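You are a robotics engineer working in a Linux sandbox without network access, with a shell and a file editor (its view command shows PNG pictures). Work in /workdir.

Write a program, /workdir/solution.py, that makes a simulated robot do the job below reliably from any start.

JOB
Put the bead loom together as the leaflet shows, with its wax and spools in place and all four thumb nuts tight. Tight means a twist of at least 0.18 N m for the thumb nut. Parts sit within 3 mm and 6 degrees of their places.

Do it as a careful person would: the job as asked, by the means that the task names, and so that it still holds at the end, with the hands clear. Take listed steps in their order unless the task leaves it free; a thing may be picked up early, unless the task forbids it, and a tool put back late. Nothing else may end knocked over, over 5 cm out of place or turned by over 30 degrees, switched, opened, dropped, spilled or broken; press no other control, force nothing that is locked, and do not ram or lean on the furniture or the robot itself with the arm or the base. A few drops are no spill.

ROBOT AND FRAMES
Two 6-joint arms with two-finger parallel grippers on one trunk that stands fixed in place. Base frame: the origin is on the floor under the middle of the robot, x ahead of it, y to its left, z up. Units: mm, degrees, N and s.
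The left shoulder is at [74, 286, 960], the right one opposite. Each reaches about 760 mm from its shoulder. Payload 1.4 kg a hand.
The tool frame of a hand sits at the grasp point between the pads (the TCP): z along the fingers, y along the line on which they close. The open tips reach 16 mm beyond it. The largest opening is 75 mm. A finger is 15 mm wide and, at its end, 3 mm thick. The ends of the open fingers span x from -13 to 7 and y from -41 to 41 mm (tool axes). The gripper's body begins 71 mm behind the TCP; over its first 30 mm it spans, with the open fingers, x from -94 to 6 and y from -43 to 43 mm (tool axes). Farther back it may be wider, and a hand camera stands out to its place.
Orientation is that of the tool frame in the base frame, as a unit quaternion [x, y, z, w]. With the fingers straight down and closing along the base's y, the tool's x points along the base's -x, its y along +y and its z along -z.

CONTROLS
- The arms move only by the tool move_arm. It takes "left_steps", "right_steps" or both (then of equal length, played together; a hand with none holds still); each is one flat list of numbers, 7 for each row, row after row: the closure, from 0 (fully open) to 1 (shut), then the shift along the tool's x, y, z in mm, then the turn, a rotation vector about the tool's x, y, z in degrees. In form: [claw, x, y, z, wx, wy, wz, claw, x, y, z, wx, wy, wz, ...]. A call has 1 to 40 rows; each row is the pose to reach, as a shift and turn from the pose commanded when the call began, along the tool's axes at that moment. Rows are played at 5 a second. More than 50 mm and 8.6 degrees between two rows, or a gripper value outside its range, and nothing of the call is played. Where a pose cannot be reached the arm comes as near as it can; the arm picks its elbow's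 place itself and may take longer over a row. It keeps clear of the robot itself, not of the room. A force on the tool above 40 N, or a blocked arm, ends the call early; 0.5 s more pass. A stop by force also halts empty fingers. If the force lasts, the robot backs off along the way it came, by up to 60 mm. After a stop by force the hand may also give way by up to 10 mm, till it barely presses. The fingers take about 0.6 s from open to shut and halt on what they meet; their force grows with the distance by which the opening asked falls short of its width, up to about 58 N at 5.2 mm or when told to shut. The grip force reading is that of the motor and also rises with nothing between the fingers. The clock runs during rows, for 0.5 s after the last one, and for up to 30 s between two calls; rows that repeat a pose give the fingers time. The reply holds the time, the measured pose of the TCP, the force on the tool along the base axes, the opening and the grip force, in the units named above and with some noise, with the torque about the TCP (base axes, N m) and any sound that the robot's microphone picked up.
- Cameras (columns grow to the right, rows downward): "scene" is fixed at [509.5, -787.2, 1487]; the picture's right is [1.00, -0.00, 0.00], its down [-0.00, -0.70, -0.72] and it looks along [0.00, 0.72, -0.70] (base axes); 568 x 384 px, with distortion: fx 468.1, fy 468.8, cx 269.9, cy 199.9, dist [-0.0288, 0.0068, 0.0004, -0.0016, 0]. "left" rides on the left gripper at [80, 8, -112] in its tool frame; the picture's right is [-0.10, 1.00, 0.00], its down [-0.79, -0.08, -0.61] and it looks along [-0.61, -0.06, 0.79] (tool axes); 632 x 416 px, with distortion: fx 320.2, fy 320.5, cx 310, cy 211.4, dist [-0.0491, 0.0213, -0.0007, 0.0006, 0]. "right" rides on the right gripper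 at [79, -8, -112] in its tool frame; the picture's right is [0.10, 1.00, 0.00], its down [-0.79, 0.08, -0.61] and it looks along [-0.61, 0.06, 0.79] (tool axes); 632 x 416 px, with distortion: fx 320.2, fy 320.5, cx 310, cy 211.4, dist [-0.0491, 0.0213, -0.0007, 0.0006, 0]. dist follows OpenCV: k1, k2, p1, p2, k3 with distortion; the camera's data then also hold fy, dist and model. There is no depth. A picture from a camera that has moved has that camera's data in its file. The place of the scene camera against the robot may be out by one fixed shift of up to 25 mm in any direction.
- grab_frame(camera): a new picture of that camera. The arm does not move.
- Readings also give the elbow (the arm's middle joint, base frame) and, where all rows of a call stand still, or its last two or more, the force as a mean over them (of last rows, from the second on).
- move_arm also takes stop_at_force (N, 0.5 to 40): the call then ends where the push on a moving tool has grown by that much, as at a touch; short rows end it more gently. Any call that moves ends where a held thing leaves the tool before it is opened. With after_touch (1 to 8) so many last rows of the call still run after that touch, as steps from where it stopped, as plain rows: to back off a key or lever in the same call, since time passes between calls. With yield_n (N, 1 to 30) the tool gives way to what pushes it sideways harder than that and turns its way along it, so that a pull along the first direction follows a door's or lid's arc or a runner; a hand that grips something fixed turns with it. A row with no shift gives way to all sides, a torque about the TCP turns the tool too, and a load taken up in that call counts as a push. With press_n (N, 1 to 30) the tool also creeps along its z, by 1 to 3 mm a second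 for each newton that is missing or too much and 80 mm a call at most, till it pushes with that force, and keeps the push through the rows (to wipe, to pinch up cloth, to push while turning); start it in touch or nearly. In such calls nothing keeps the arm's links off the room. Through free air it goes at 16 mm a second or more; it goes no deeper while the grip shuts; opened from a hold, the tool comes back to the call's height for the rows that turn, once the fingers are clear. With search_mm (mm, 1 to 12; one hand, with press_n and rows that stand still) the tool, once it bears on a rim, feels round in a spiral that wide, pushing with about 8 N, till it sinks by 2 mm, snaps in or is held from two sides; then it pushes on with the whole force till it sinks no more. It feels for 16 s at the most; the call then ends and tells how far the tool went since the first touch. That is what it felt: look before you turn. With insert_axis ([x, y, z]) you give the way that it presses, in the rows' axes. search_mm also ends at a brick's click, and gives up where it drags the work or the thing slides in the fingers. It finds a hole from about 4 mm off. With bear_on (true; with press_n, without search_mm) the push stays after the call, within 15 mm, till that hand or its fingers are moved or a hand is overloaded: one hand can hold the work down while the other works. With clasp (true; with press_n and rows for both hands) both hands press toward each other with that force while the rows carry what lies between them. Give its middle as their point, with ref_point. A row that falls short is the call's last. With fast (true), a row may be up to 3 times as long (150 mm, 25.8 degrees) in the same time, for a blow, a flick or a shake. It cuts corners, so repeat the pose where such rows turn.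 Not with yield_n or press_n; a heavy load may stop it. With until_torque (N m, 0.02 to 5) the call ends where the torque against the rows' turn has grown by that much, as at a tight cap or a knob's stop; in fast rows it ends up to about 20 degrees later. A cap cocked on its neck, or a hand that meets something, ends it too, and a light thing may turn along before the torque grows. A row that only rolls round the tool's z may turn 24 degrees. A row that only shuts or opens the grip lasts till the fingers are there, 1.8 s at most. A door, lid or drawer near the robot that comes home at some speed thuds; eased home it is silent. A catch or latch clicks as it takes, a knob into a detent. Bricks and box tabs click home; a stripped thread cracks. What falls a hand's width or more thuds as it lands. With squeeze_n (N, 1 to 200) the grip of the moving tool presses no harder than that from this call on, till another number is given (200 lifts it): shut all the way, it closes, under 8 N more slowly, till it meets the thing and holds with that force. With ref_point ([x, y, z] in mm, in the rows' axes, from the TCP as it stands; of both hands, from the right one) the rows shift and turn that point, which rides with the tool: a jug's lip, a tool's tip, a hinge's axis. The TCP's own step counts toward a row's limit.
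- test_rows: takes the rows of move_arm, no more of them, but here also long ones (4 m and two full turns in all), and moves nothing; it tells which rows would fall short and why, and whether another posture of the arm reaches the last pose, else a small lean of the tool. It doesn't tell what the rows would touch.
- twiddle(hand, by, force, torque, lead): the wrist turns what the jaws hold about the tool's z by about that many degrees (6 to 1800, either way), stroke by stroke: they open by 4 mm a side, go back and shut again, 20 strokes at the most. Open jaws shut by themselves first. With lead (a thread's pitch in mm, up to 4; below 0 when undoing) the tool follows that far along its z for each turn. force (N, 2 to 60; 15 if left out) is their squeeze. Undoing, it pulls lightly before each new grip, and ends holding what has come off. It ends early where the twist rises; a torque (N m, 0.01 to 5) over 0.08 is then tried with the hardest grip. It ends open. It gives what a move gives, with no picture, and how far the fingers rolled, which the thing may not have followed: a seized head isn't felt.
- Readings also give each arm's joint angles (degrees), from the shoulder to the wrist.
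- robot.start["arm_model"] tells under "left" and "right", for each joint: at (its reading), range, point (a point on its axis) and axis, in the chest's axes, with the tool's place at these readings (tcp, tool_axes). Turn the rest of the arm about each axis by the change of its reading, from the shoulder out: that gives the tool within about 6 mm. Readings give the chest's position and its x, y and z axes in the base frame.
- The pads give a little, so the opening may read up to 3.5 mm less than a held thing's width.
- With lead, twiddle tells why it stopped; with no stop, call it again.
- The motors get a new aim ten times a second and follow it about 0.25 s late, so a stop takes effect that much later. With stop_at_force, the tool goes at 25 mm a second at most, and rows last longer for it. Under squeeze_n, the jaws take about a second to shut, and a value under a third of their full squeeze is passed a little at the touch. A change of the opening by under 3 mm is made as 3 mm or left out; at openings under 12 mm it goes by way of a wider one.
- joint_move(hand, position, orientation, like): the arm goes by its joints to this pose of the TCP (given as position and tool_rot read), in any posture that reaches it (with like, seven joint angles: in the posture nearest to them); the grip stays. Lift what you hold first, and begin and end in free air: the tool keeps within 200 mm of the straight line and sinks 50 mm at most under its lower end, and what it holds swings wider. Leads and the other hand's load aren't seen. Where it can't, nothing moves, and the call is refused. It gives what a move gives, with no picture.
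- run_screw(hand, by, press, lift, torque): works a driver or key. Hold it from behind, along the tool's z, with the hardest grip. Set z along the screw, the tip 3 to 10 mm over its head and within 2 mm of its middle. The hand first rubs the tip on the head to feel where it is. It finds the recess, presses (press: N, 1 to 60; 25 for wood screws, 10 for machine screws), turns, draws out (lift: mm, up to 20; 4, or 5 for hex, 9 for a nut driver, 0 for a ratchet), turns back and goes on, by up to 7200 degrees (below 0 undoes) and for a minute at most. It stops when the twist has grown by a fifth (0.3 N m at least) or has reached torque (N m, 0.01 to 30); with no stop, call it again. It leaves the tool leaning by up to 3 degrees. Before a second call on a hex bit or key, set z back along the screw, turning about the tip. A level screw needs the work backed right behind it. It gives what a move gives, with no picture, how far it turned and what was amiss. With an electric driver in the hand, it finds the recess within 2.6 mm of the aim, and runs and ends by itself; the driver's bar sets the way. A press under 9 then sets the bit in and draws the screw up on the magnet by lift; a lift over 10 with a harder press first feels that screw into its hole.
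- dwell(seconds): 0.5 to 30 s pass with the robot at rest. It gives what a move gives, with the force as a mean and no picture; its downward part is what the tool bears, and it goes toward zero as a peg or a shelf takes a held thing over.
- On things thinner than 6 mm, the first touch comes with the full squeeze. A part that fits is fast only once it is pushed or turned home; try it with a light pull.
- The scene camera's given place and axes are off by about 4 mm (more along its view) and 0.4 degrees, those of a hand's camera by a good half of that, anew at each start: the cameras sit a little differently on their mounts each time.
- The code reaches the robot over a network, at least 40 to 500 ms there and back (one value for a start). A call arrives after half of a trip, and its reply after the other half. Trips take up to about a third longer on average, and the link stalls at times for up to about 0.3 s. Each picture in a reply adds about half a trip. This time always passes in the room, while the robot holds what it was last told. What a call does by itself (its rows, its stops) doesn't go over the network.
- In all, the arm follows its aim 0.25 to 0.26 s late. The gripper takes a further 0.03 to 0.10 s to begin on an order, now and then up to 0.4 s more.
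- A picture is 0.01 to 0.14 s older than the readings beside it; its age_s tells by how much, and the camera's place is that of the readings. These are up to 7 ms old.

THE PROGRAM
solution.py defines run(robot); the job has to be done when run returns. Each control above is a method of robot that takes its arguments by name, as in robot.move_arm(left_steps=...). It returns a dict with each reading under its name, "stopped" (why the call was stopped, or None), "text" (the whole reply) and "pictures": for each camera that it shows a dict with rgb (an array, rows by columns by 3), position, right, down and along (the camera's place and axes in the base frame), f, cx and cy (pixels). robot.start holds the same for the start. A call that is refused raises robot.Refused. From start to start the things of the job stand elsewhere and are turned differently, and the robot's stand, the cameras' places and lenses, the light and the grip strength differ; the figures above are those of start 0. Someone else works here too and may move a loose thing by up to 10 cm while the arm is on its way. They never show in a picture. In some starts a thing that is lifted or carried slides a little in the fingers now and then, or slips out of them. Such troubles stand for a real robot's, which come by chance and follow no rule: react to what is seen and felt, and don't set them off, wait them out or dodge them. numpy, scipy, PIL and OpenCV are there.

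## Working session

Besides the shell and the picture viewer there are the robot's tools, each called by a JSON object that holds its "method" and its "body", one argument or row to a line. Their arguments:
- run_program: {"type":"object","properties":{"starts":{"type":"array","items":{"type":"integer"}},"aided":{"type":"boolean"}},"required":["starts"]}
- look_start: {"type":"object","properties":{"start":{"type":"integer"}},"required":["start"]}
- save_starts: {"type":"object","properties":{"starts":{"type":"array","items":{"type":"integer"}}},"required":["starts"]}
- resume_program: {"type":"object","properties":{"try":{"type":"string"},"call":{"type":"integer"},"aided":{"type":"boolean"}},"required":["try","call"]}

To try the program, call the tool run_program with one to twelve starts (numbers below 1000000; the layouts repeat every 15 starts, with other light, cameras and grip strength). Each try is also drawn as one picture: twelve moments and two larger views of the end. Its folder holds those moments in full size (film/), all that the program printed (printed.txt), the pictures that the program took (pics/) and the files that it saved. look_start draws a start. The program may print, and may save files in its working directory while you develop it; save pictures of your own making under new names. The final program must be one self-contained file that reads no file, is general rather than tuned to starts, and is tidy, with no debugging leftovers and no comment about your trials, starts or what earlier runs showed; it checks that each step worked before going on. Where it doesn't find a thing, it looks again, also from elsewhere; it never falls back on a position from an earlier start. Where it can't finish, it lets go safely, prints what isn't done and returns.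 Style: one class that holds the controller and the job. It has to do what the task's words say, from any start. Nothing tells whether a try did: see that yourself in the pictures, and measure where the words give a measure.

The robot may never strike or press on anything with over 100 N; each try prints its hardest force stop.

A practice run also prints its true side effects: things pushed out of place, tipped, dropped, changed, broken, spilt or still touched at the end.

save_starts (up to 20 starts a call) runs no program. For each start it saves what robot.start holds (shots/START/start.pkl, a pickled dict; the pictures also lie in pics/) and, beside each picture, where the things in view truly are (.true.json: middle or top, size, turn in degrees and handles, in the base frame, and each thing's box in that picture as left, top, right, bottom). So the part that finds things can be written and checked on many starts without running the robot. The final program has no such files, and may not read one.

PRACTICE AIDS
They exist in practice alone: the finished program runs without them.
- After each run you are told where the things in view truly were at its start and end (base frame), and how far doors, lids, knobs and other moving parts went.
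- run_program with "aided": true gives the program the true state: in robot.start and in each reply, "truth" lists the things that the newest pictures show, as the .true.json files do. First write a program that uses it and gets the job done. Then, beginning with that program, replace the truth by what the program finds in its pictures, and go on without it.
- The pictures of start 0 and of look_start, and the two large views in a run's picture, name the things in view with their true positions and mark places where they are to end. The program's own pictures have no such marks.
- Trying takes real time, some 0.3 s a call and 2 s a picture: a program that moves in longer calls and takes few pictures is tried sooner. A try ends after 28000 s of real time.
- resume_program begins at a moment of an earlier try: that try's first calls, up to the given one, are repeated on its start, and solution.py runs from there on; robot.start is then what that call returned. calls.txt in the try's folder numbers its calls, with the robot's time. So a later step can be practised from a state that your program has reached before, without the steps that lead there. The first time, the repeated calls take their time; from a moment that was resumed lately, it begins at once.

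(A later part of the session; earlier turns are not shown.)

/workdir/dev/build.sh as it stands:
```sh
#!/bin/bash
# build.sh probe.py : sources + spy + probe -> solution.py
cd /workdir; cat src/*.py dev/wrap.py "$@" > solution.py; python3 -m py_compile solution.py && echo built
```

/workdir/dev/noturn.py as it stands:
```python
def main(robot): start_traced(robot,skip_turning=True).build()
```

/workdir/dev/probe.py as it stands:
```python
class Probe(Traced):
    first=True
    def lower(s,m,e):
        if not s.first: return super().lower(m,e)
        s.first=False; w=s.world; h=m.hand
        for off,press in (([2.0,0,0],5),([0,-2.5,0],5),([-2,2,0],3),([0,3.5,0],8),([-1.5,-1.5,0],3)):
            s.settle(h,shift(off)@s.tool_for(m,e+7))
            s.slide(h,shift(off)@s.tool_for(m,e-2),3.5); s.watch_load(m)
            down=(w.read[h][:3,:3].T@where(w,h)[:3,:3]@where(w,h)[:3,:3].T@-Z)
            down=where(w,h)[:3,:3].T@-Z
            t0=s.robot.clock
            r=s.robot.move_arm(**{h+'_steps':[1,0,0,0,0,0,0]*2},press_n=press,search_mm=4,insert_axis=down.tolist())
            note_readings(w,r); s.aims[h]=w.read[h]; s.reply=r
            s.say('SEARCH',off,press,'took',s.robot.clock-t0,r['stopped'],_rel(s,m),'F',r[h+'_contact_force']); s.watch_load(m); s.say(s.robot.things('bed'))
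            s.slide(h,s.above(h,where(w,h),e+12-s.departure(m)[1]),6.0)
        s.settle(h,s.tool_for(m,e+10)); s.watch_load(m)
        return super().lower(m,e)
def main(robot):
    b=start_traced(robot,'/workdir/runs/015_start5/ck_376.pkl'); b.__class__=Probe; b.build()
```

```bash
cd /workdir && grep -v "down shake" runs/022_start0/printed.txt | cut -c1-210 | head -90
```

```text
RESUMED 221
[221 0s] CHECKPOINT comb
[221 0s] DRAG right cost 7.4 lean 52 at [ 727. -368.  740.] -> [ 612. -369.] joints [ -3.  78.  52.  -1.  87. -92.] true ([729.0, -364.0, 749.0], -179.0, 0)
[226 400s]       settled in 2 F [-17.7, 1.1, 4.5]
[229 403s]   reached in 2 com72 err [-0.1  0.4  2.2] elbow 50
[233 412s]   dragged to [ 623. -369.  740.] -87.0 ([627.0, -367.0, 749.0], -177.0, 0)
[233 412s] CHECKPOINT comb
[233 412s] TAKE comb right cost 5.3 lean 44 grip [-10.   0.  18.] askew [-15.   0.] at [ 623. -369.  740.] -> seat [-80.   0.] true ([627.0, -367.0, 749.0], -177.0, 0)
        align 0.50 -> 0.70 [-0.8  0.9  2.7 -1.   0.9 -0.2] 86
[237 423s]       settled in 2 F [-18.0, -2.0, 1.6]
        align 0.45 -> 0.62 [-1.9 -1.1  1.7  0.1 -0.1  0.3] 123
[240 427s]   reached in 2 com68 err [ 0.4 -0.4  1. ] elbow 42
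[243 431s]     load 0.72/140* 0.70/143 0.70/142  in hand [ 4.7 -0.1  0.4 -0.3 -0.1  0.5] rel [ -95.7 -456.8  -30.8] a66.5 bed None ([626.0, -371.0, 781.0], -161.0, 1)
[243 431s]   taken, width 20.9 ([626.0, -371.0, 781.0], -161.0, 1)
[245 437s]     load 0.70/142* 0.70/142 0.70/142  in hand [ 4.7 -0.1  0.5 -0.3 -0.1  0.4] rel [-1.1  1.4 51.1] a0.7 bed 0.60 ([386.0, 28.0, 863.0], -48.0, 1)
[247 443s]       settled in 2 F [0.4, 1.1, 0.1]
[248 443s]     load 0.70/143* 0.69/144 0.71/141  in hand [ 4.7 -0.1  0.5 -0.4 -0.1  0.3] rel [-1.8  1.6 31.4] a0.3 bed 0.59 ([386.0, 28.0, 843.0], -47.0, 0)
[252 448s]     load 0.68/141* 0.70/143 0.71/143  in hand [ 4.6 -0.2  0.5 -0.4  0.4  0.2] rel [ 1.3  0.9 24.1] a0.3 bed 0.59 ([389.0, 29.0, 836.0], -47.0, 1)
[255 454s]     load 0.65/139* 0.66/138 0.68/138  in hand [ 4.6 -0.2  0.6 -0.4  0.9  0. ] rel [-0.7 -0.3 17.7] a0.2 bed 0.54 ([388.0, 27.0, 830.0], -47.0, 1)
[260 461s]   released bed58 res80 ([388.0, 27.0, 813.0], -47.0, 0) bed [([443.0, -31.0, 784.0], -47.0, 0)]
[260 461s] CHECKPOINT comb
[260 461s] DRAG right cost 21.0 lean 52 at [670. -91. 740.] -> [625. -50.] joints [ 6. 82. 42.  6. 73. 76.] true ([671.0, -89.0, 749.0], -132.0, 0)
[264 477s]       settled in 2 F [-18.5, -1.9, 5.1]
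[269 483s]   reached in 4 com71 err [-1.6 -3.  -4.3] elbow 41
[273 490s]   dragged to [642. -52. 740.] -40.0 ([644.0, -52.0, 749.0], -130.0, 0)
[273 490s] CHECKPOINT comb
[273 490s] TAKE comb left cost 10.5 lean 44 grip [-38.   0.  18.] askew [0. 0.] at [642. -52. 740.] -> SPOT [426. 213.] true ([644.0, -52.0, 749.0], -130.0, 0)
[278 512s]       settled in 2 F [2.7, -2.0, -0.4]
[281 516s]   reached in 2 bed53 com66 nut67 err [-0.8  0.4 -1.3] elbow 46
        align 0.49 -> 0.61 [-1.5  1.5  0.1  0.4 -0.3 -0.2] 252
[284 519s]     load 0.66/79* 0.64/78 0.64/79  in hand [ 0.6 -0.1  2.1  0.3  0.3  0. ] rel [  72.  -329.1   31.2] a66.1 bed 0.49 ([640.0, -48.0, 779.0], -129.0, 1)
[284 519s]   taken, width 21.1 ([640.0, -48.0, 779.0], -129.0, 1)
        align 0.38 -> 0.52 [ 0.6 -0.7 -0.5  0.6  0.4  0.2] 198
[286 524s]     load 0.64/79* 0.65/77 0.61/70  in hand [0.3 0.1 2.2 0.3 0.4 0.1] rel [ 0.4 -1.  27.6] a0.6 bed 0.46 ([428.0, 213.0, 776.0], -63.0, 1)
[288 530s]       settled in 2 F [0.3, 0.1, -0.4]
        align 0.39 -> 0.60 [-1.1 -0.2  0.7 -0.1  0.1 -0.1] 242
[289 530s]     load 0.68/78* 0.65/78 0.65/80  in hand [0.2 0.1 2.2 0.3 0.4 0.2] rel [-2.4  1.2  9. ] a0.4 bed 0.47 ([426.0, 212.0, 757.0], -63.0, 0)
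[291 534s]     load 0.67/78* 0.65/81 0.69/78  in hand [0.1 0.2 2.2 0.4 0.4 0.3] rel [-0.6 -0.7  9.3] a0.3 bed 0.46 ([428.0, 212.0, 757.0], -63.0, 1)
        align 0.33 -> 0.56 [ 0.8 -0.9  0.1  0.7  0.7 -0.5] 279
[296 540s]   released bed46 com67 ([429.0, 211.0, 749.0], -63.0, 0) bed [([443.0, -31.0, 784.0], -47.0, 0)]
[296 540s] CHECKPOINT comb
[296 540s] TAKE comb right cost 2.7 lean 38 grip [-23.   0.  19.] askew [0. 0.] at [428. 212. 742.] -> seat [80.  0.] true ([429.0, 211.0, 749.0], -63.0, 0)
        align 0.21 -> 0.54 [-1.4 -1.7  2.1  0.2  1.3 -0.3] 168
        align 0.42 -> 0.59 [ 0.6  1.4 -1.7 -0.5  0.1  0. ] 183
[303 558s]   reached in 2 bed56 com70 err [ 0.2 -1.1 -2.3] elbow 50
        align 0.39 -> 0.51 [ 0.7  0.  -0.2 -0.4 -0.  -1.2] 104
[306 561s]     load 0.70/143* 0.70/141 0.70/144  in hand [-0.5 -0.   1.7 -0.4  0.2  0.4] rel [152.2 262.3 -31.6] a17.0 bed 0.48 ([427.0, 207.0, 781.0], -63.0, 1)
[306 561s]   taken, width 20.9 ([427.0, 207.0, 781.0], -63.0, 1)
        align 0.52 -> 0.67 [ 1.8 -1.9 -0.1  0.1 -0.4  0.8] 622
[308 566s]     load 0.71/144* 0.73/148 0.74/151  in hand [-0.5 -0.2  2.1 -0.4 -0.2  0.2] rel [ 1.5  1.2 43.4] a1.6 bed 0.66 ([496.0, -88.0, 855.0], -46.0, 2)
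[310 572s]       settled in 2 F [0.1, -0.3, -0.1]
[311 572s]     load 0.69/144* 0.71/149 0.72/151  in hand [-0.5 -0.2  2.1 -0.4 -0.2  0.2] rel [-0.8  0.2 32.6] a0.2 bed 0.63 ([495.0, -90.0, 844.0], -47.0, 1)
[320 582s]   released bed64 nut65 ([497.0, -90.0, 813.0], -47.0, 0) bed [([443.0, -31.0, 784.0], -47.0, 0)]
[320 582s] CHECKPOINT nut
[320 582s] TAKE nut right cost 1.0 lean 0 grip [-3.  0. 22.] askew  at [ 308. -119.  740.] -> seat [-80. -50.] true ([310.0, -118.0, 748.0], 111.0, 0)
[326 596s]   reached in 2 bed63 nut74 nut70 err [1.  0.7 1. ] elbow 121
[329 600s]     load 0.66/106* 0.66/108 0.67/108  in hand [ 0.8  0.   0.4 -0.1  1.1 -0. ] rel [  54.6 -108.4  -40.2] a1.2 bed 0.64 ([309.0, -119.0, 790.0], 111.0, 0)
[329 600s]   taken, width 26.2 ([309.0, -119.0, 790.0], 111.0, 0)
[331 603s]     load 0.59/108* 0.60/108 0.43/113  in hand [ 0.6 -0.1  0.5 -0.2  1.5 -0. ] rel [-1.4  1.6 34.1] a0.4 bed 0.58 ([351.0, -3.0, 865.0], 99.0, 1)
[333 606s]     load 0.59/108* 0.58/107 0.60/108  in hand [ 0.4 -0.1  0.7 -0.3  1.7 -0. ] rel [-0.4 -0.8 15.2] a0.4 bed 0.55 ([350.0, -6.0, 846.0], 99.0, 1)
[339 614s]     load 0.61/108* 0.63/107 0.50/110  in hand [ 0.3 -0.1  0.6 -0.4  2.3  0. ] rel [ 0.7  0.2 -0.8] a0.5 bed 0.54 ([352.0, -6.0, 830.0], 99.0, 0)
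[342 618s]   released bed59 nut66 nut58 ([352.0, -6.0, 830.0], 99.0, 0) bed [([443.0, -31.0, 784.0], -47.0, 0)]
[342 618s] CHECKPOINT nut
[342 618s] TIGHTEN ([352.0, -6.0, 830.0], 99.0, 0)
[347 631s]       settled in 2 F [3.6, -2.6, -1.3]
[349 633s]   reached in 1 bed56 res81 nut63 nut66 err [ 0.2 -0.8  1.9] elbow 89
[352 639s]     stroke left rows 15 run free True T [-0.39, -0.08, 0.14] F [-1.1, 0.0, 2.1] w 25.7 z 822.9 0.0 ([352.0, -6.0, 830.0], -141.0, 0) [([443.0, -31.0, 784.0], -47.0, 0)]
[356 645s]   reached in 1 bed57 res82 nut63 nut64 err [ 0.   1.6 -1. ] elbow 89
[359 652s]     stroke left rows 15 run free True T [0.12, 0.22, 0.09] F [3.9, -6.8, 2.2] w 25.5 z 822.6 240.0 ([352.0, -6.0, 829.0], -22.0, 0) [([443.0, -31.0, 784.0], -47.0, 0)]
[363 657s]   tightened 2300 ([352.0, -6.0, 829.0], -23.0, 0) PAST SEAT 122.0 bed [([443.0, -31.0, 784.0], -47.0, 0)]
[363 657s] CHECKPOINT nut
[363 657s] TAKE nut left cost 1.2 lean 0 grip [-3.  0. 22.] askew  at [297. -42. 740.] -> seat [-80.  50.] true ([299.0, -42.0, 748.0], -47.0, 0)
        align 0.50 -> 0.62 [ 0.7 -0.6 -0.1  0.   0.1 -0.1] 489
[370 673s]   reached in 2 bed56 res78 nut59 err [ 0.7  2.4 -0.4] elbow 89
        align 0.48 -> 0.65 [ 1.1 -0.1  0.7 -0.   0.1  0.1] 427
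[373 677s]     load 0.53/101* 0.53/101 0.54/101  in hand [ 2.  -0.   0.7 -0.1  0.2 -0. ] rel [  -9.9 -163.7  -42.4] a0.4 bed 0.57 ([299.0, -41.0, 789.0], -47.0, 0)
[373 677s]   taken, width 26.0 ([299.0, -41.0, 789.0], -47.0, 0)
[376 686s]     load 0.72/102* 0.72/102 0.72/101  in hand [ 1.8 -0.1  1.  -0.   0.3 -0. ] rel [ 1.4 -0.9 32.5] a0.2 bed 0.59 ([424.0, 58.0, 865.0], 157.0, 1)
[378 690s]     load 0.71/103* 0.70/102 0.71/101  in hand [ 1.5 -0.   1.3  0.1  0.6 -0. ] rel [-2.4  0.4 14.8] a0.5 bed 0.60 ([423.0, 62.0, 847.0], 158.0, 1)
[384 697s]     load 0.72/100* 0.71/100 0.73/100  in hand [ 1.5 -0.   1.6  0.1  1.3 -0. ] rel [-0.1  1.6 -1.2] a0.8 bed 0.57 ([425.0, 62.0, 830.0], 160.0, 0)
[387 701s]   released bed61 res81 nut69 ([425.0, 62.0, 830.0], 160.0, 0) bed [([443.0, -31.0, 784.0], -47.0, 0)]
[387 701s] CHECKPOINT nut
[387 701s] TIGHTEN ([425.0, 62.0, 830.0], 160.0, 0)
[393 710s]   reached in 2 bed61 res81 nut65 err [-0.2 -0.7  1.3] elbow 84
[396 716s]     stroke left rows 15 run free True T [-0.07, -0.07, 0.11] F [-5.9, 4.4, -0.3] w 25.3 z 822.8 0.0 ([425.0, 62.0, 830.0], -74.0, 0) [([443.0, -31.0, 784.0], -47.0, 0)]
[400 722s]   reached in 1 bed60 res80 nut67 err [ 1.8 -0.   2.1] elbow 83
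[403 729s]     stroke left rows 15 run free True T [-0.31, -0.1, 0.14] F [-2.5, 0.5, 2.1] w 25.2 z 822.0 236.0 ([426.0, 62.0, 829.0], 50.0, 0) [([443.0, -31.0, 784.0], -47.0, 0)]
[407 734s]   tightened 2300 ([426.0, 62.0, 829.0], 50.0, 0) PAST SEAT 110.0 bed [([443.0, -31.0, 784.0], -47.0, 0)]
[407 734s] CHECKPOINT nut
[407 734s] TAKE nut right cost 1.1 lean 0 grip [-3.  0. 22.] askew  at [ 445. -237.  740.] -> seat [ 80. -50.] true ([448.0, -235.0, 748.0], 70.0, 0)
```

View /workdir/runs/022_start0/film.png

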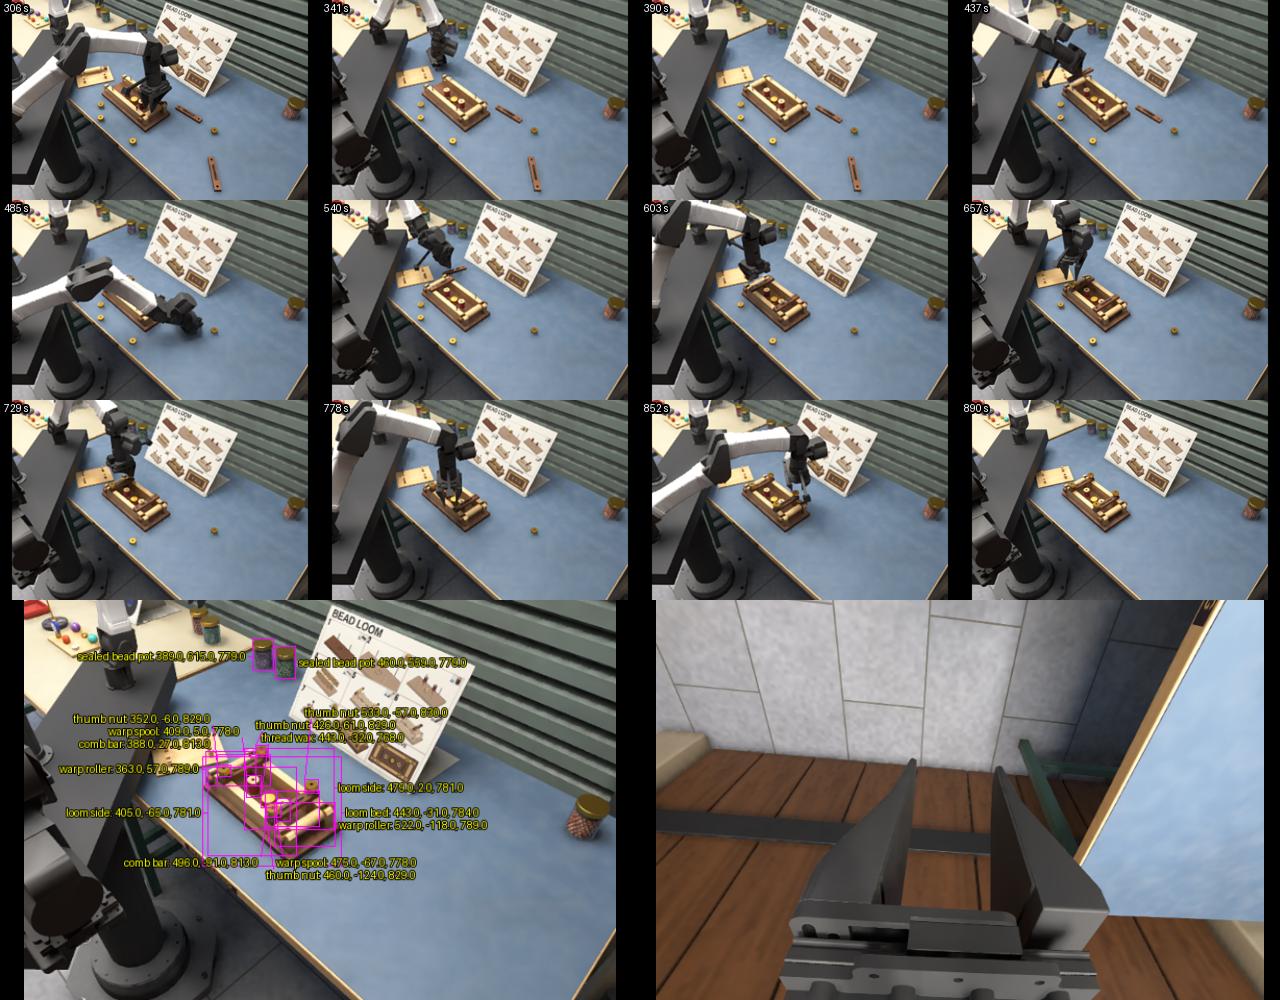

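```bash
cd /workdir && dev/build.sh dev/trace.py dev/noturn.py
```

```text
built
```

{"method": "run_program", "body": {
  "starts": [14,4],
  "aided": true
}}

```text
start 14: the program ran to its end; ended at 663 s after 403 calls; force stops 0; side effects: none; picture: runs/023_start14/film.png
truly, at the start (base frame, mm): loom bed middle [455.0, 70.0, 784.0], turned -81.0 degrees; thread wax middle [551.0, -235.0, 750.0], turned 178.0 degrees; warp spool middle [357.0, -370.0, 760.0], turned -14.0 degrees; loom side middle [667.0, 314.0, 763.0], turned -95.0 degrees; warp roller middle [465.0, 362.0, 763.0], turned -92.0 degrees; comb bar middle [485.0, -183.0, 749.0], turned -93.0 degrees; warp spool middle [359.0, -283.0, 760.0], turned 103.0 degrees; loom side middle [645.0, -144.0, 763.0], turned -99.0 degrees; warp roller middle [464.0, 302.0, 763.0], turned -92.0 degrees; comb bar middle [550.0, -355.0, 749.0], turned 88.0 degrees; thumb nut middle [649.0, 30.0, 748.0], turned 119.0 degrees; thumb nut middle [310.0, 95.0, 748.0], turned -70.0 degrees; thumb nut middle [321.0, -184.0, 748.0], turned -107.0 degrees; thumb nut middle [307.0, -75.0, 748.0], turned -114.0 degrees; roller rest middle [464.0, 333.0, 753.0], turned -92.0 degrees
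truly, at the end (base frame, mm): loom bed middle [455.0, 70.0, 784.0], turned -81.0 degrees; thread wax middle [455.0, 70.0, 768.0], turned -143.0 degrees; warp spool middle [463.0, 21.0, 778.0], turned -131.0 degrees; loom side middle [505.0, 77.0, 781.0], turned 99.0 degrees; warp roller middle [474.0, -48.0, 789.0], turned -81.0 degrees; comb bar middle [467.0, -10.0, 813.0], turned -81.0 degrees; warp spool middle [447.0, 118.0, 778.0], turned 151.0 degrees; loom side middle [406.0, 61.0, 781.0], turned -81.0 degrees; warp roller middle [437.0, 185.0, 789.0], turned -81.0 degrees; comb bar middle [443.0, 149.0, 813.0], turned 99.0 degrees; thumb nut middle [517.0, -1.0, 830.0], turned -120.0 degrees; thumb nut middle [393.0, 140.0, 829.0], turned -15.0 degrees; thumb nut middle [419.0, -18.0, 829.0], turned -8.0 degrees; thumb nut middle [492.0, 157.0, 829.0], turned 168.0 degrees; roller rest middle [464.0, 331.0, 753.0], turned -92.0 degrees
0.6] 129
[365 601s]   reached in 2 bed49 nut65 err [ 0.9 -1.   1.7] elbow 47
[368 605s]     load 0.72/80* 0.73/81 0.67/84  in hand [-1.5 -0.1  0.1 -0.2  0.1  0. ] rel [ -9.  131.5 -47.8] a1.6 bed 0.53 ([645.0, 31.0, 784.0], 118.0, 1)
[368 605s]   taken, width 25.2 ([645.0, 31.0, 784.0], 118.0, 1)
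        align 0.41 -> 0.64 [-0.2 -2.2  1.3  0.   0.3 -0.1] 316
[370 608s]     load 0.63/79* 0.65/80 0.56/79  in hand [-1.7  0.   0.1 -0.1  0.2  0. ] rel [-4.  -1.2 26.9] a1.0 bed 0.59 ([514.0, 4.0, 858.0], 134.0, 1)
        align 0.49 -> 0.62 [ 0.1  1.4  0.4 -0.1  0.2  0. ] 382
[372 612s]     load 0.72/80* 0.68/79 0.58/81  in hand [-1.9 -0.   0.2 -0.1  0.   0. ] rel [-0.7 -3.5 14.2] a0.8 bed 0.65 ([513.0, 0.0, 845.0], 134.0, 1)
[374 615s]     load 0.65/80 0.68/80* 0.61/96  in hand [-2.9  0.   0.5 -0.1 -0.1  0. ] rel [-0.4 -0.7 16.3] a0.2 bed 0.65 ([516.0, 0.0, 847.0], 134.0, 0)
[375 617s]       down shake 0.0 [ 0.2  0.5 11.5] a0.3 F [-0.4, 0.5, -0.7] ([517.0, -2.0, 842.0], 134.0, 0)
[376 618s]       down shake 0.0 [0.3 0.8 8. ] a0.4 F [1.1, -0.5, 2.0] ([517.0, -2.0, 839.0], 134.0, 0)
[377 619s]       down shake 0.0 [0.8 0.9 4.7] a0.4 F [-0.6, 1.0, 1.2] ([518.0, -2.0, 835.0], 134.0, 0)
[378 620s]       down shake 0.0 [0.5 1.4 4.5] a0.5 F [-0.6, 0.0, 2.4] ([518.0, -2.0, 835.0], 134.0, 0)
[379 622s]       down shake 0.8833333333333334 [0.5 0.4 0.1] a0.6 F [-0.6, 1.0, -0.7] ([517.0, -1.0, 830.0], 133.0, 0)
[380 622s]     load 0.70/80* 0.67/80 0.57/81  in hand [-3.6  0.   0.5 -0.1  0.2  0. ] rel [-0.   0.   0.4] a0.3 bed 0.65 ([517.0, -1.0, 830.0], 133.0, 0)
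[383 626s]   released bed58 nut72 ([517.0, -1.0, 830.0], 133.0, 0) bed [([455.0, 69.0, 784.0], -81.0, 0)]
[383 626s] CHECKPOINT nut
[383 626s] TIGHTEN ([517.0, -1.0, 830.0], 133.0, 0)
[391 638s]   reached in 4 bed58 res71 nut67 err [-0.7  0.6 -3.5] elbow 34
[393 643s]     stroke left rows 8 run free True T [0.16, -0.18, 0.15] F [-16.0, 5.9, -0.8] w 25.2 z 822.9 0.0 ([517.0, -1.0, 830.0], 7.0, 0) [([455.0, 70.0, 784.0], -81.0, 0)]
        align 0.49 -> 0.64 [ 1.5 -0.6  0.3 -0.2  0.2  0.1] 689
[396 647s]   reached in 1 bed57 nut70 err [0.6 0.2 0.1] elbow 31
[398 651s]     stroke left rows 8 run free True T [0.04, 0.09, 0.1] F [-14.2, 6.1, 0.6] w 25.6 z 822.5 128.0 ([517.0, -1.0, 830.0], -120.0, 0) [([455.0, 70.0, 784.0], -81.0, 0)]
[401 655s]   tightened 2300 ([517.0, -1.0, 830.0], -120.0, 0) PAST SEAT -107.0 bed [([455.0, 70.0, 784.0], -81.0, 0)]
[401 655s] CHECKPOINT nut
The loom is assembled.
real time 650 cpu 85

start 4: the program ran to its end; ended at 802 s after 456 calls; force stops 0; side effects: none; picture: runs/023_start4/film.png
truly, at the start (base frame, mm): loom bed middle [404.0, -9.0, 784.0], turned 128.0 degrees; thread wax middle [570.0, -300.0, 750.0], turned 127.0 degrees; warp spool middle [615.0, -386.0, 760.0], turned -62.0 degrees; loom side middle [410.0, 271.0, 763.0], turned 125.0 degrees; warp roller middle [242.0, 235.0, 763.0], turned -37.0 degrees; comb bar middle [614.0, -227.0, 749.0], turned -153.0 degrees; warp spool middle [520.0, -247.0, 760.0], turned -127.0 degrees; loom side middle [664.0, -8.0, 763.0], turned -48.0 degrees; warp roller middle [290.0, 199.0, 763.0], turned -37.0 degrees; comb bar middle [657.0, -134.0, 749.0], turned 49.0 degrees; thumb nut middle [406.0, -214.0, 748.0], turned -85.0 degrees; thumb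 nut middle [292.0, -82.0, 748.0], turned -37.0 degrees; thumb nut middle [508.0, 108.0, 748.0], turned 175.0 degrees; thumb nut middle [679.0, -303.0, 748.0], turned -132.0 degrees; roller rest middle [265.0, 217.0, 753.0], turned -37.0 degrees
truly, at the end (base frame, mm): loom bed middle [404.0, -9.0, 784.0], turned 128.0 degrees; thread wax middle [404.0, -8.0, 768.0], turned 15.0 degrees; warp spool middle [374.0, 29.0, 778.0], turned -5.0 degrees; loom side middle [365.0, -40.0, 781.0], turned 128.0 degrees; warp roller middle [332.0, 83.0, 789.0], turned -52.0 degrees; comb bar middle [355.0, 54.0, 813.0], turned -52.0 degrees; warp spool middle [435.0, -47.0, 778.0], turned 84.0 degrees; loom side middle [444.0, 21.0, 781.0], turned -52.0 degrees; warp roller middle [477.0, -103.0, 789.0], turned -52.0 degrees; comb bar middle [454.0, -72.0, 813.0], turned 129.0 degrees; thumb nut middle [415.0, -102.0, 829.0], turned -18.0 degrees; thumb nut middle [316.0, 23.0, 829.0], turned -150.0 degrees; thumb nut middle [394.0, 85.0, 829.0], turned 60.0 degrees; thumb nut middle [493.0, -41.0, 829.0], turned 160.0 degrees; sealed bead pot middle [353.0, 651.0, 779.0], turned -45.0 degrees; sealed bead pot middle [424.0, 594.0, 779.0], turned -45.0 degrees
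-0. ] rel [-0.3 -0.2  5.7] a0.1 bed 0.60 ([494.0, -40.0, 835.0], -100.0, 1)
[423 742s]       down shake 1.3 [ 0.2 -0.2  5.2] a0.2 F [-5.0, -2.4, 3.6] ([494.0, -40.0, 835.0], -100.0, 0)
[424 744s]       down shake 1.3833333333333333 [-1.  -0.2  5.1] a0.1 F [-1.5, -1.2, 4.6] ([494.0, -40.0, 835.0], -100.0, 0)
[425 744s]     load 0.78/82* 0.80/81 0.79/80  in hand [-1.2 -0.   1.9  0.4  3.1 -0. ] rel [-0.4 -0.3  5.5] a0.3 bed 0.58 ([494.0, -40.0, 835.0], -100.0, 0)
[426 747s]       down shake 1.4666666666666668 [-0.  -1.2  1.3] a0.6 F [-6.3, -3.1, 2.2] ([493.0, -40.0, 830.0], -100.0, 0)
[427 748s]       down shake 0.0 [ 0.7 -1.2  1.6] a0.5 F [-1.3, 0.1, 2.2] ([493.0, -40.0, 830.0], -100.0, 0)
[428 751s]       down shake 0.8833333333333334 [ 0.4 -1.2  1.2] a0.4 F [-5.2, -3.2, 3.0] ([493.0, -40.0, 830.0], -100.0, 0)
[429 751s]     load 0.81/81* 0.81/81 0.81/81  in hand [-1.3 -0.   1.9  0.3  3.4 -0. ] rel [-0.5 -1.1  1.2] a0.5 bed 0.58 ([493.0, -40.0, 830.0], -100.0, 0)
[432 754s]   released bed63 nut72 ([493.0, -40.0, 830.0], -100.0, 0) bed [([404.0, -8.0, 784.0], 128.0, 0)]
[432 754s] CHECKPOINT nut
[432 754s] TIGHTEN ([493.0, -40.0, 830.0], -100.0, 0)
        align 0.24 -> 0.62 [  5.1 -13.8  -0.2   0.7   0.1  -1. ] 762
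        align 0.44 -> 0.64 [ 3.   0.1 -0.2  0.2 -0.1 -0. ] 742
[437 766s]   reached in 1 bed55 nut73 err [-0.9  1.2 -2.2] elbow 47
[440 773s]     stroke right rows 15 run free True T [-0.04, 0.15, 0.14] F [7.8, 2.4, -0.4] w 25.5 z 822.4 0.0 ([493.0, -41.0, 831.0], 29.0, 1) [([404.0, -9.0, 784.0], 128.0, 0)]
        align 0.29 -> 0.61 [  2.7 -11.1   0.9   0.3  -0.1  -0.6] 746
[445 781s]   reached in 2 bed56 nut72 err [ 0.  -0.2 -2.5] elbow 48
[448 788s]     stroke right rows 15 run free True T [-0.12, 0.1, 0.14] F [-9.7, -6.6, -3.6] w 25.9 z 821.7 228.0 ([492.0, -41.0, 830.0], 160.0, 1) [([404.0, -9.0, 785.0], 128.0, 1)]
[452 794s]   tightened 2300 ([493.0, -41.0, 829.0], 160.0, 0) PAST SEAT 100.0 bed [([404.0, -9.0, 784.0], 128.0, 0)]
[452 794s] CHECKPOINT nut
      [455] move_arm None ['right hand out of reach, approached as far as the arm can: row 1 (row 1: joint 4 at its end (1 is at the shoulder); short by 7.0 mm and 2.0 degrees)']
While withdrawing: the arm was stopped.
      [456] move_arm None ['right hand out of reach, approached as far as the arm can: row 6 (row 6: joint 4 at its end (1 is at the shoulder); short by 10.0 mm and 3.0 degrees)']
While withdrawing: the arm was stopped on its way.
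The loom is assembled.
real time 947 cpu 100
```

```bash
cd /workdir && cat > dev/brief.sh <<'E'
#!/bin/bash
# brief.sh RUN : the main lines of a trace
grep -E "TAKE|DRAG|dragged|released|Setback|Giving|FAILED|SURVEY|tightened|move_arm|While|Not done|assembled|real time|UNSEEN|Error|line " /workdir/runs/$1/printed.txt | cut -c1-${2:-190}
E
chmod +x dev/brief.sh; dev/brief.sh 023_start14; dev/brief.sh 023_start4
```

```text
[16 29s] SURVEY [('bed', 455, 68), ('leaflet', 734, -51), ('rest', 463, 333), ('side', 645, -146), ('side', 666, 314), ('comb', 550, -359), ('comb', 485, -186), ('roller', 462, 303), ('rolle
[16 29s] TAKE wax right cost 1.5 lean 26 grip [-7.  0. 26.] askew  at [ 552. -238.  740.] -> seat [0. 0.] true ([551.0, -235.0, 750.0], 178.0, 0)
[36 60s]   released bed63 res79 sid74 sid75 rol54 rol49 nut60 nut59 ([455.0, 70.0, 768.0], -143.0, 0) bed [([455.0, 70.0, 784.0], -81.0, 0)]
[36 60s] TAKE spool right cost 1.4 lean 10 grip [-2.  0. 36.] askew  at [ 357. -374.  740.] -> seat [49.  0.] true ([357.0, -370.0, 760.0], -14.0, 0)
[59 102s]   released bed73 res77 com79 rol67 rol65 nut71 nut73 ([464.0, 21.0, 778.0], -131.0, 0) bed [([455.0, 70.0, 784.0], -81.0, 0)]
[59 102s] TAKE spool right cost 2.0 lean 26 grip [-6.  0. 36.] askew  at [ 359. -287.  740.] -> seat [-49.   0.] true ([359.0, -283.0, 760.0], 103.0, 0)
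Setback: the spool stands elsewhere.
[64 114s] TAKE spool right cost 2.0 lean 26 grip [-6.  0. 36.] askew  at [ 441. -297.  740.] -> seat [-49.   0.] true ([441.0, -292.0, 760.0], 99.0, 0)
[85 146s]   released bed69 res81 sid65 rol57 rol60 nut73 ([447.0, 118.0, 778.0], 151.0, 0) bed [([455.0, 70.0, 784.0], -81.0, 0)]
[85 146s] TAKE side right cost 4.4 lean 32 grip [-29.   0.  39.] askew [ -0. -16.] at [ 645. -147.  740.] -> seat [  0. -50.] true ([645.0, -144.0, 763.0], -99.0, 0)
[113 190s]   released bed63 res79 sid73 rol63 rol50 nut71 ([406.0, 61.0, 781.0], -80.0, 0) bed [([455.0, 70.0, 784.0], -81.0, 0)]
[113 190s] TAKE side left cost 6.1 lean 14 grip [-27.   0.  39.] askew [ -0. -23.] at [666. 313. 740.] -> seat [ 0. 50.] true ([667.0, 314.0, 763.0], -95.0, 0)
[141 238s]   released bed69 com82 nut68 nut67 nut71 nut74 ([505.0, 77.0, 781.0], 99.0, 0) bed [([455.0, 70.0, 784.0], -81.0, 0)]
[141 238s] TAKE roller left cost 0.8 lean 8 grip [-4.  0.  8.] askew [0. 0.] at [462. 301. 762.] -> seat [-118.    0.] true ([464.0, 302.0, 763.0], -92.0, 8)
[165 276s]   released bed67 res76 com78 com77 rol60 nut75 nut74 ([437.0, 185.0, 789.0], -81.0, 9) bed [([455.0, 69.0, 784.0], -81.0, 0)]
[165 276s] TAKE roller left cost 1.1 lean 20 grip [-6.  0.  8.] askew [0. 0.] at [463. 361. 763.] -> seat [118.   0.] true ([465.0, 362.0, 763.0], -92.0, 9)
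[190 312s]   released bed63 com81 com74 ([475.0, -48.0, 789.0], -81.0, 9) bed [([455.0, 69.0, 784.0], -81.0, 0)]
[190 312s] TAKE comb right cost 1.5 lean 20 grip [-7.  0. 20.] askew [-0.  0.] at [ 485. -186.  740.] -> seat [80.  0.] true ([485.0, -183.0, 749.0], -93.0, 0)
[216 354s]   released bed60 res82 nut74 ([468.0, -10.0, 813.0], -81.0, 0) bed [([455.0, 69.0, 784.0], -81.0, 0)]
[216 354s] TAKE comb right cost 2.7 lean 38 grip [-9.  0. 19.] askew [-0.  0.] at [ 550. -359.  740.] -> seat [-80.   0.] true ([550.0, -355.0, 749.0], 88.0, 0)
[237 386s]   released bed62 res81 nut65 ([443.0, 149.0, 813.0], 99.0, 0) bed [([455.0, 69.0, 784.0], -81.0, 0)]
[237 386s] TAKE nut right cost 1.1 lean 0 grip [-3.  0. 22.] askew  at [ 321. -188.  740.] -> seat [ 80. -50.] true ([321.0, -184.0, 748.0], -107.0, 0)
[256 417s]   released bed63 nut63 nut66 nut74 ([419.0, -18.0, 830.0], 101.0, 0) bed [([455.0, 69.0, 784.0], -81.0, 0)]
[278 455s]   tightened 2300 ([419.0, -18.0, 829.0], -8.0, 0) PAST SEAT 109.0 bed [([455.0, 69.0, 784.0], -81.0, 0)]
[278 455s] TAKE nut left cost 1.0 lean 0 grip [-3.  0. 22.] askew  at [308.  93. 740.] -> seat [-80. -50.] true ([310.0, 95.0, 748.0], -70.0, 0)
[301 498s]   released bed61 res83 nut65 nut76 ([393.0, 140.0, 830.0], 102.0, 0) bed [([455.0, 69.0, 784.0], -81.0, 0)]
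[321 528s]   tightened 2300 ([393.0, 140.0, 829.0], -15.0, 0) PAST SEAT 117.0 bed [([455.0, 69.0, 784.0], -81.0, 0)]
[321 528s] TAKE nut left cost 1.2 lean 0 grip [-3.  0. 22.] askew  at [306. -78. 740.] -> seat [-80.  50.] true ([307.0, -75.0, 748.0], -114.0, 0)
[339 556s]   released bed53 res82 nut66 nut63 ([492.0, 156.0, 830.0], -74.0, 0) bed [([455.0, 69.0, 784.0], -81.0, 0)]
[359 588s]   tightened 2300 ([492.0, 157.0, 829.0], 168.0, 0) PAST SEAT 118.0 bed [([455.0, 69.0, 784.0], -81.0, 0)]
[359 588s] TAKE nut left cost 3.1 lean 44 grip [-9.  0. 21.] askew  at [649.  28. 740.] -> seat [80. 50.] true ([649.0, 30.0, 748.0], 119.0, 0)
[383 626s]   released bed58 nut72 ([517.0, -1.0, 830.0], 133.0, 0) bed [([455.0, 69.0, 784.0], -81.0, 0)]
[401 655s]   tightened 2300 ([517.0, -1.0, 830.0], -120.0, 0) PAST SEAT -107.0 bed [([455.0, 70.0, 784.0], -81.0, 0)]
The loom is assembled.
real time 650 cpu 85
[16 29s] SURVEY [('bed', 395, -6), ('leaflet', 646, 147), ('rest', 255, 222), ('side', 655, -5), ('side', 401, 276), ('comb', 605, -226), ('comb', 648, -132), ('roller', 279, 204), ('roller'
[16 29s] TAKE wax right cost 1.0 lean 0 grip [-3.  0. 25.] askew  at [ 561. -298.  740.] -> seat [0. 0.] true ([570.0, -300.0, 750.0], 127.0, 0)
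[36 65s]   released bed76 sid59 spo67 spo70 nut72 nut70 ([404.0, -8.0, 768.0], 16.0, 0) bed [([404.0, -9.0, 784.0], 128.0, 0)]
[36 65s] TAKE spool right cost 1.2 lean 0 grip [-3.  0. 35.] askew  at [ 511. -245.  740.] -> seat [49.  0.] true ([520.0, -247.0, 760.0], -127.0, 0)
[60 108s]   released bed68 sid78 sid59 nut71 nut71 ([435.0, -47.0, 778.0], 84.0, 0) bed [([404.0, -9.0, 784.0], 128.0, 0)]
[60 108s] TAKE spool right cost 1.6 lean 20 grip [-6.  0. 36.] askew  at [ 606. -385.  740.] -> seat [-49.   0.] true ([615.0, -386.0, 760.0], -62.0, 0)
[81 146s]   released bed71 res79 sid71 sid70 com84 rol57 rol70 ([373.0, 29.0, 778.0], -5.0, 0) bed [([404.0, -9.0, 784.0], 128.0, 0)]
[81 146s] TAKE side left cost 1.1 lean 14 grip [17.  0. 39.] askew [0. 0.] at [401. 274. 740.] -> seat [  0. -50.] true ([410.0, 271.0, 763.0], 125.0, 0)
[110 198s]   released bed69 sid78 com78 nut71 nut74 ([364.0, -39.0, 781.0], 129.0, 0) bed [([404.0, -9.0, 784.0], 128.0, 0)]
[110 198s] TAKE side left cost 3.6 lean 50 grip [-30.   0.  37.] askew [0. 0.] at [657.  -5. 740.] -> seat [ 0. 50.] true ([664.0, -8.0, 763.0], -48.0, 0)
[148 258s]   released bed66 res82 com77 com76 rol74 nut78 nut78 nut76 ([443.0, 22.0, 781.0], -51.0, 0) bed [([404.0, -9.0, 784.0], 128.0, 0)]
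[148 258s] TAKE roller left cost 1.3 lean 8 grip [-14.   0.   8.] askew [0. 0.] at [281. 202. 762.] -> seat [118.   0.] true ([290.0, 199.0, 763.0], -37.0, 8)
[175 305s]   released bed67 com73 com78 nut73 nut73 ([477.0, -102.0, 789.0], -51.0, 19) bed [([404.0, -9.0, 784.0], 128.0, 0)]
[175 305s] TAKE roller left cost 0.9 lean 0 grip [-13.   0.   7.] askew [0. 0.] at [233. 239. 762.] -> seat [-118.    0.] true ([242.0, 235.0, 763.0], -37.0, 9)
[198 345s]   released bed66 res81 com77 com72 ([332.0, 83.0, 789.0], -52.0, 11) bed [([404.0, -9.0, 784.0], 128.0, 0)]
[198 345s] TAKE comb right cost 2.3 lean 26 grip [-8.  0. 20.] askew [0. 0.] at [ 606. -226.  740.] -> seat [80.  0.] true ([614.0, -227.0, 749.0], -153.0, 0)
      [202] move_arm None ["right hand out of reach, approached as far as the arm can: row 5 (row 5: the arm can't take that pose from this posture; short by 12.0 mm and 0.0 degrees)"]
Setback: the arm was stopped.
[204 362s] TAKE comb right cost 3.1 lean 38 grip [ 5.  0. 19.] askew [0. 0.] at [ 607. -226.  740.] -> seat [-80.   0.] true ([614.0, -227.0, 749.0], -153.0, 0)
[225 394s]   released bed65 res76 nut71 ([355.0, 55.0, 813.0], -52.0, 0) bed [([404.0, -9.0, 784.0], 128.0, 0)]
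[225 394s] TAKE comb right cost 6.3 lean 44 grip [-38.   0.  18.] askew [0. 0.] at [ 651. -131.  740.] -> seat [80.  0.] true ([657.0, -134.0, 749.0], 49.0, 0)
[249 434s]   released bed62 ([455.0, -71.0, 813.0], 129.0, 0) bed [([404.0, -9.0, 784.0], 128.0, 0)]
[249 434s] TAKE nut right cost 1.0 lean 0 grip [-3.  0. 22.] askew  at [284. -80. 740.] -> seat [-80. -50.] true ([292.0, -82.0, 748.0], -37.0, 0)
[268 466s]   released bed62 res76 nut75 ([315.0, 23.0, 830.0], -28.0, 0) bed [([404.0, -9.0, 784.0], 128.0, 0)]
[290 506s]   tightened 2300 ([315.0, 23.0, 829.0], -150.0, 0) PAST SEAT 122.0 bed [([404.0, -9.0, 784.0], 128.0, 0)]
[290 506s] TAKE nut right cost 1.0 lean 0 grip [-3.  0. 22.] askew  at [ 398. -213.  740.] -> seat [ 80. -50.] true ([406.0, -214.0, 748.0], -85.0, 0)
[311 543s]   released bed58 nut76 nut72 ([415.0, -102.0, 830.0], 92.0, 0) bed [([404.0, -9.0, 784.0], 128.0, 0)]
[332 577s]   tightened 2300 ([415.0, -102.0, 829.0], -18.0, 0) PAST SEAT 110.0 bed [([404.0, -9.0, 784.0], 128.0, 0)]
[332 577s] TAKE nut left cost 1.3 lean 0 grip [-3.  0. 22.] askew  at [500. 110. 740.] -> seat [-80.  50.] true ([508.0, 108.0, 748.0], 175.0, 0)
[354 616s]   released bed60 res78 nut62 ([394.0, 85.0, 830.0], 171.0, 0) bed [([404.0, -9.0, 784.0], 128.0, 0)]
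[374 654s]   tightened 2300 ([394.0, 85.0, 829.0], 60.0, 0) PAST SEAT 111.0 bed [([404.0, -9.0, 784.0], 128.0, 0)]
[374 654s] TAKE nut right cost 2.2 lean 32 grip [-8.  0. 22.] askew  at [ 671. -302.  740.] -> seat [80. 50.] true ([679.0, -303.0, 748.0], -132.0, 0)
[407 713s]   LOWER FAILED
[432 754s]   released bed63 nut72 ([493.0, -40.0, 830.0], -100.0, 0) bed [([404.0, -8.0, 784.0], 128.0, 0)]
[452 794s]   tightened 2300 ([493.0, -41.0, 829.0], 160.0, 0) PAST SEAT 100.0 bed [([404.0, -9.0, 784.0], 128.0, 0)]
      [455] move_arm None ['right hand out of reach, approached as far as the arm can: row 1 (row 1: joint 4 at its end (1 is at the shoulder); short by 7.0 mm and 2.0 degrees)']
While withdrawing: the arm was stopped.
      [456] move_arm None ['right hand out of reach, approached as far as the arm can: row 6 (row 6: joint 4 at its end (1 is at the shoulder); short by 10.0 mm and 3.0 degrees)']
While withdrawing: the arm was stopped on its way.
The loom is assembled.
real time 947 cpu 100
```

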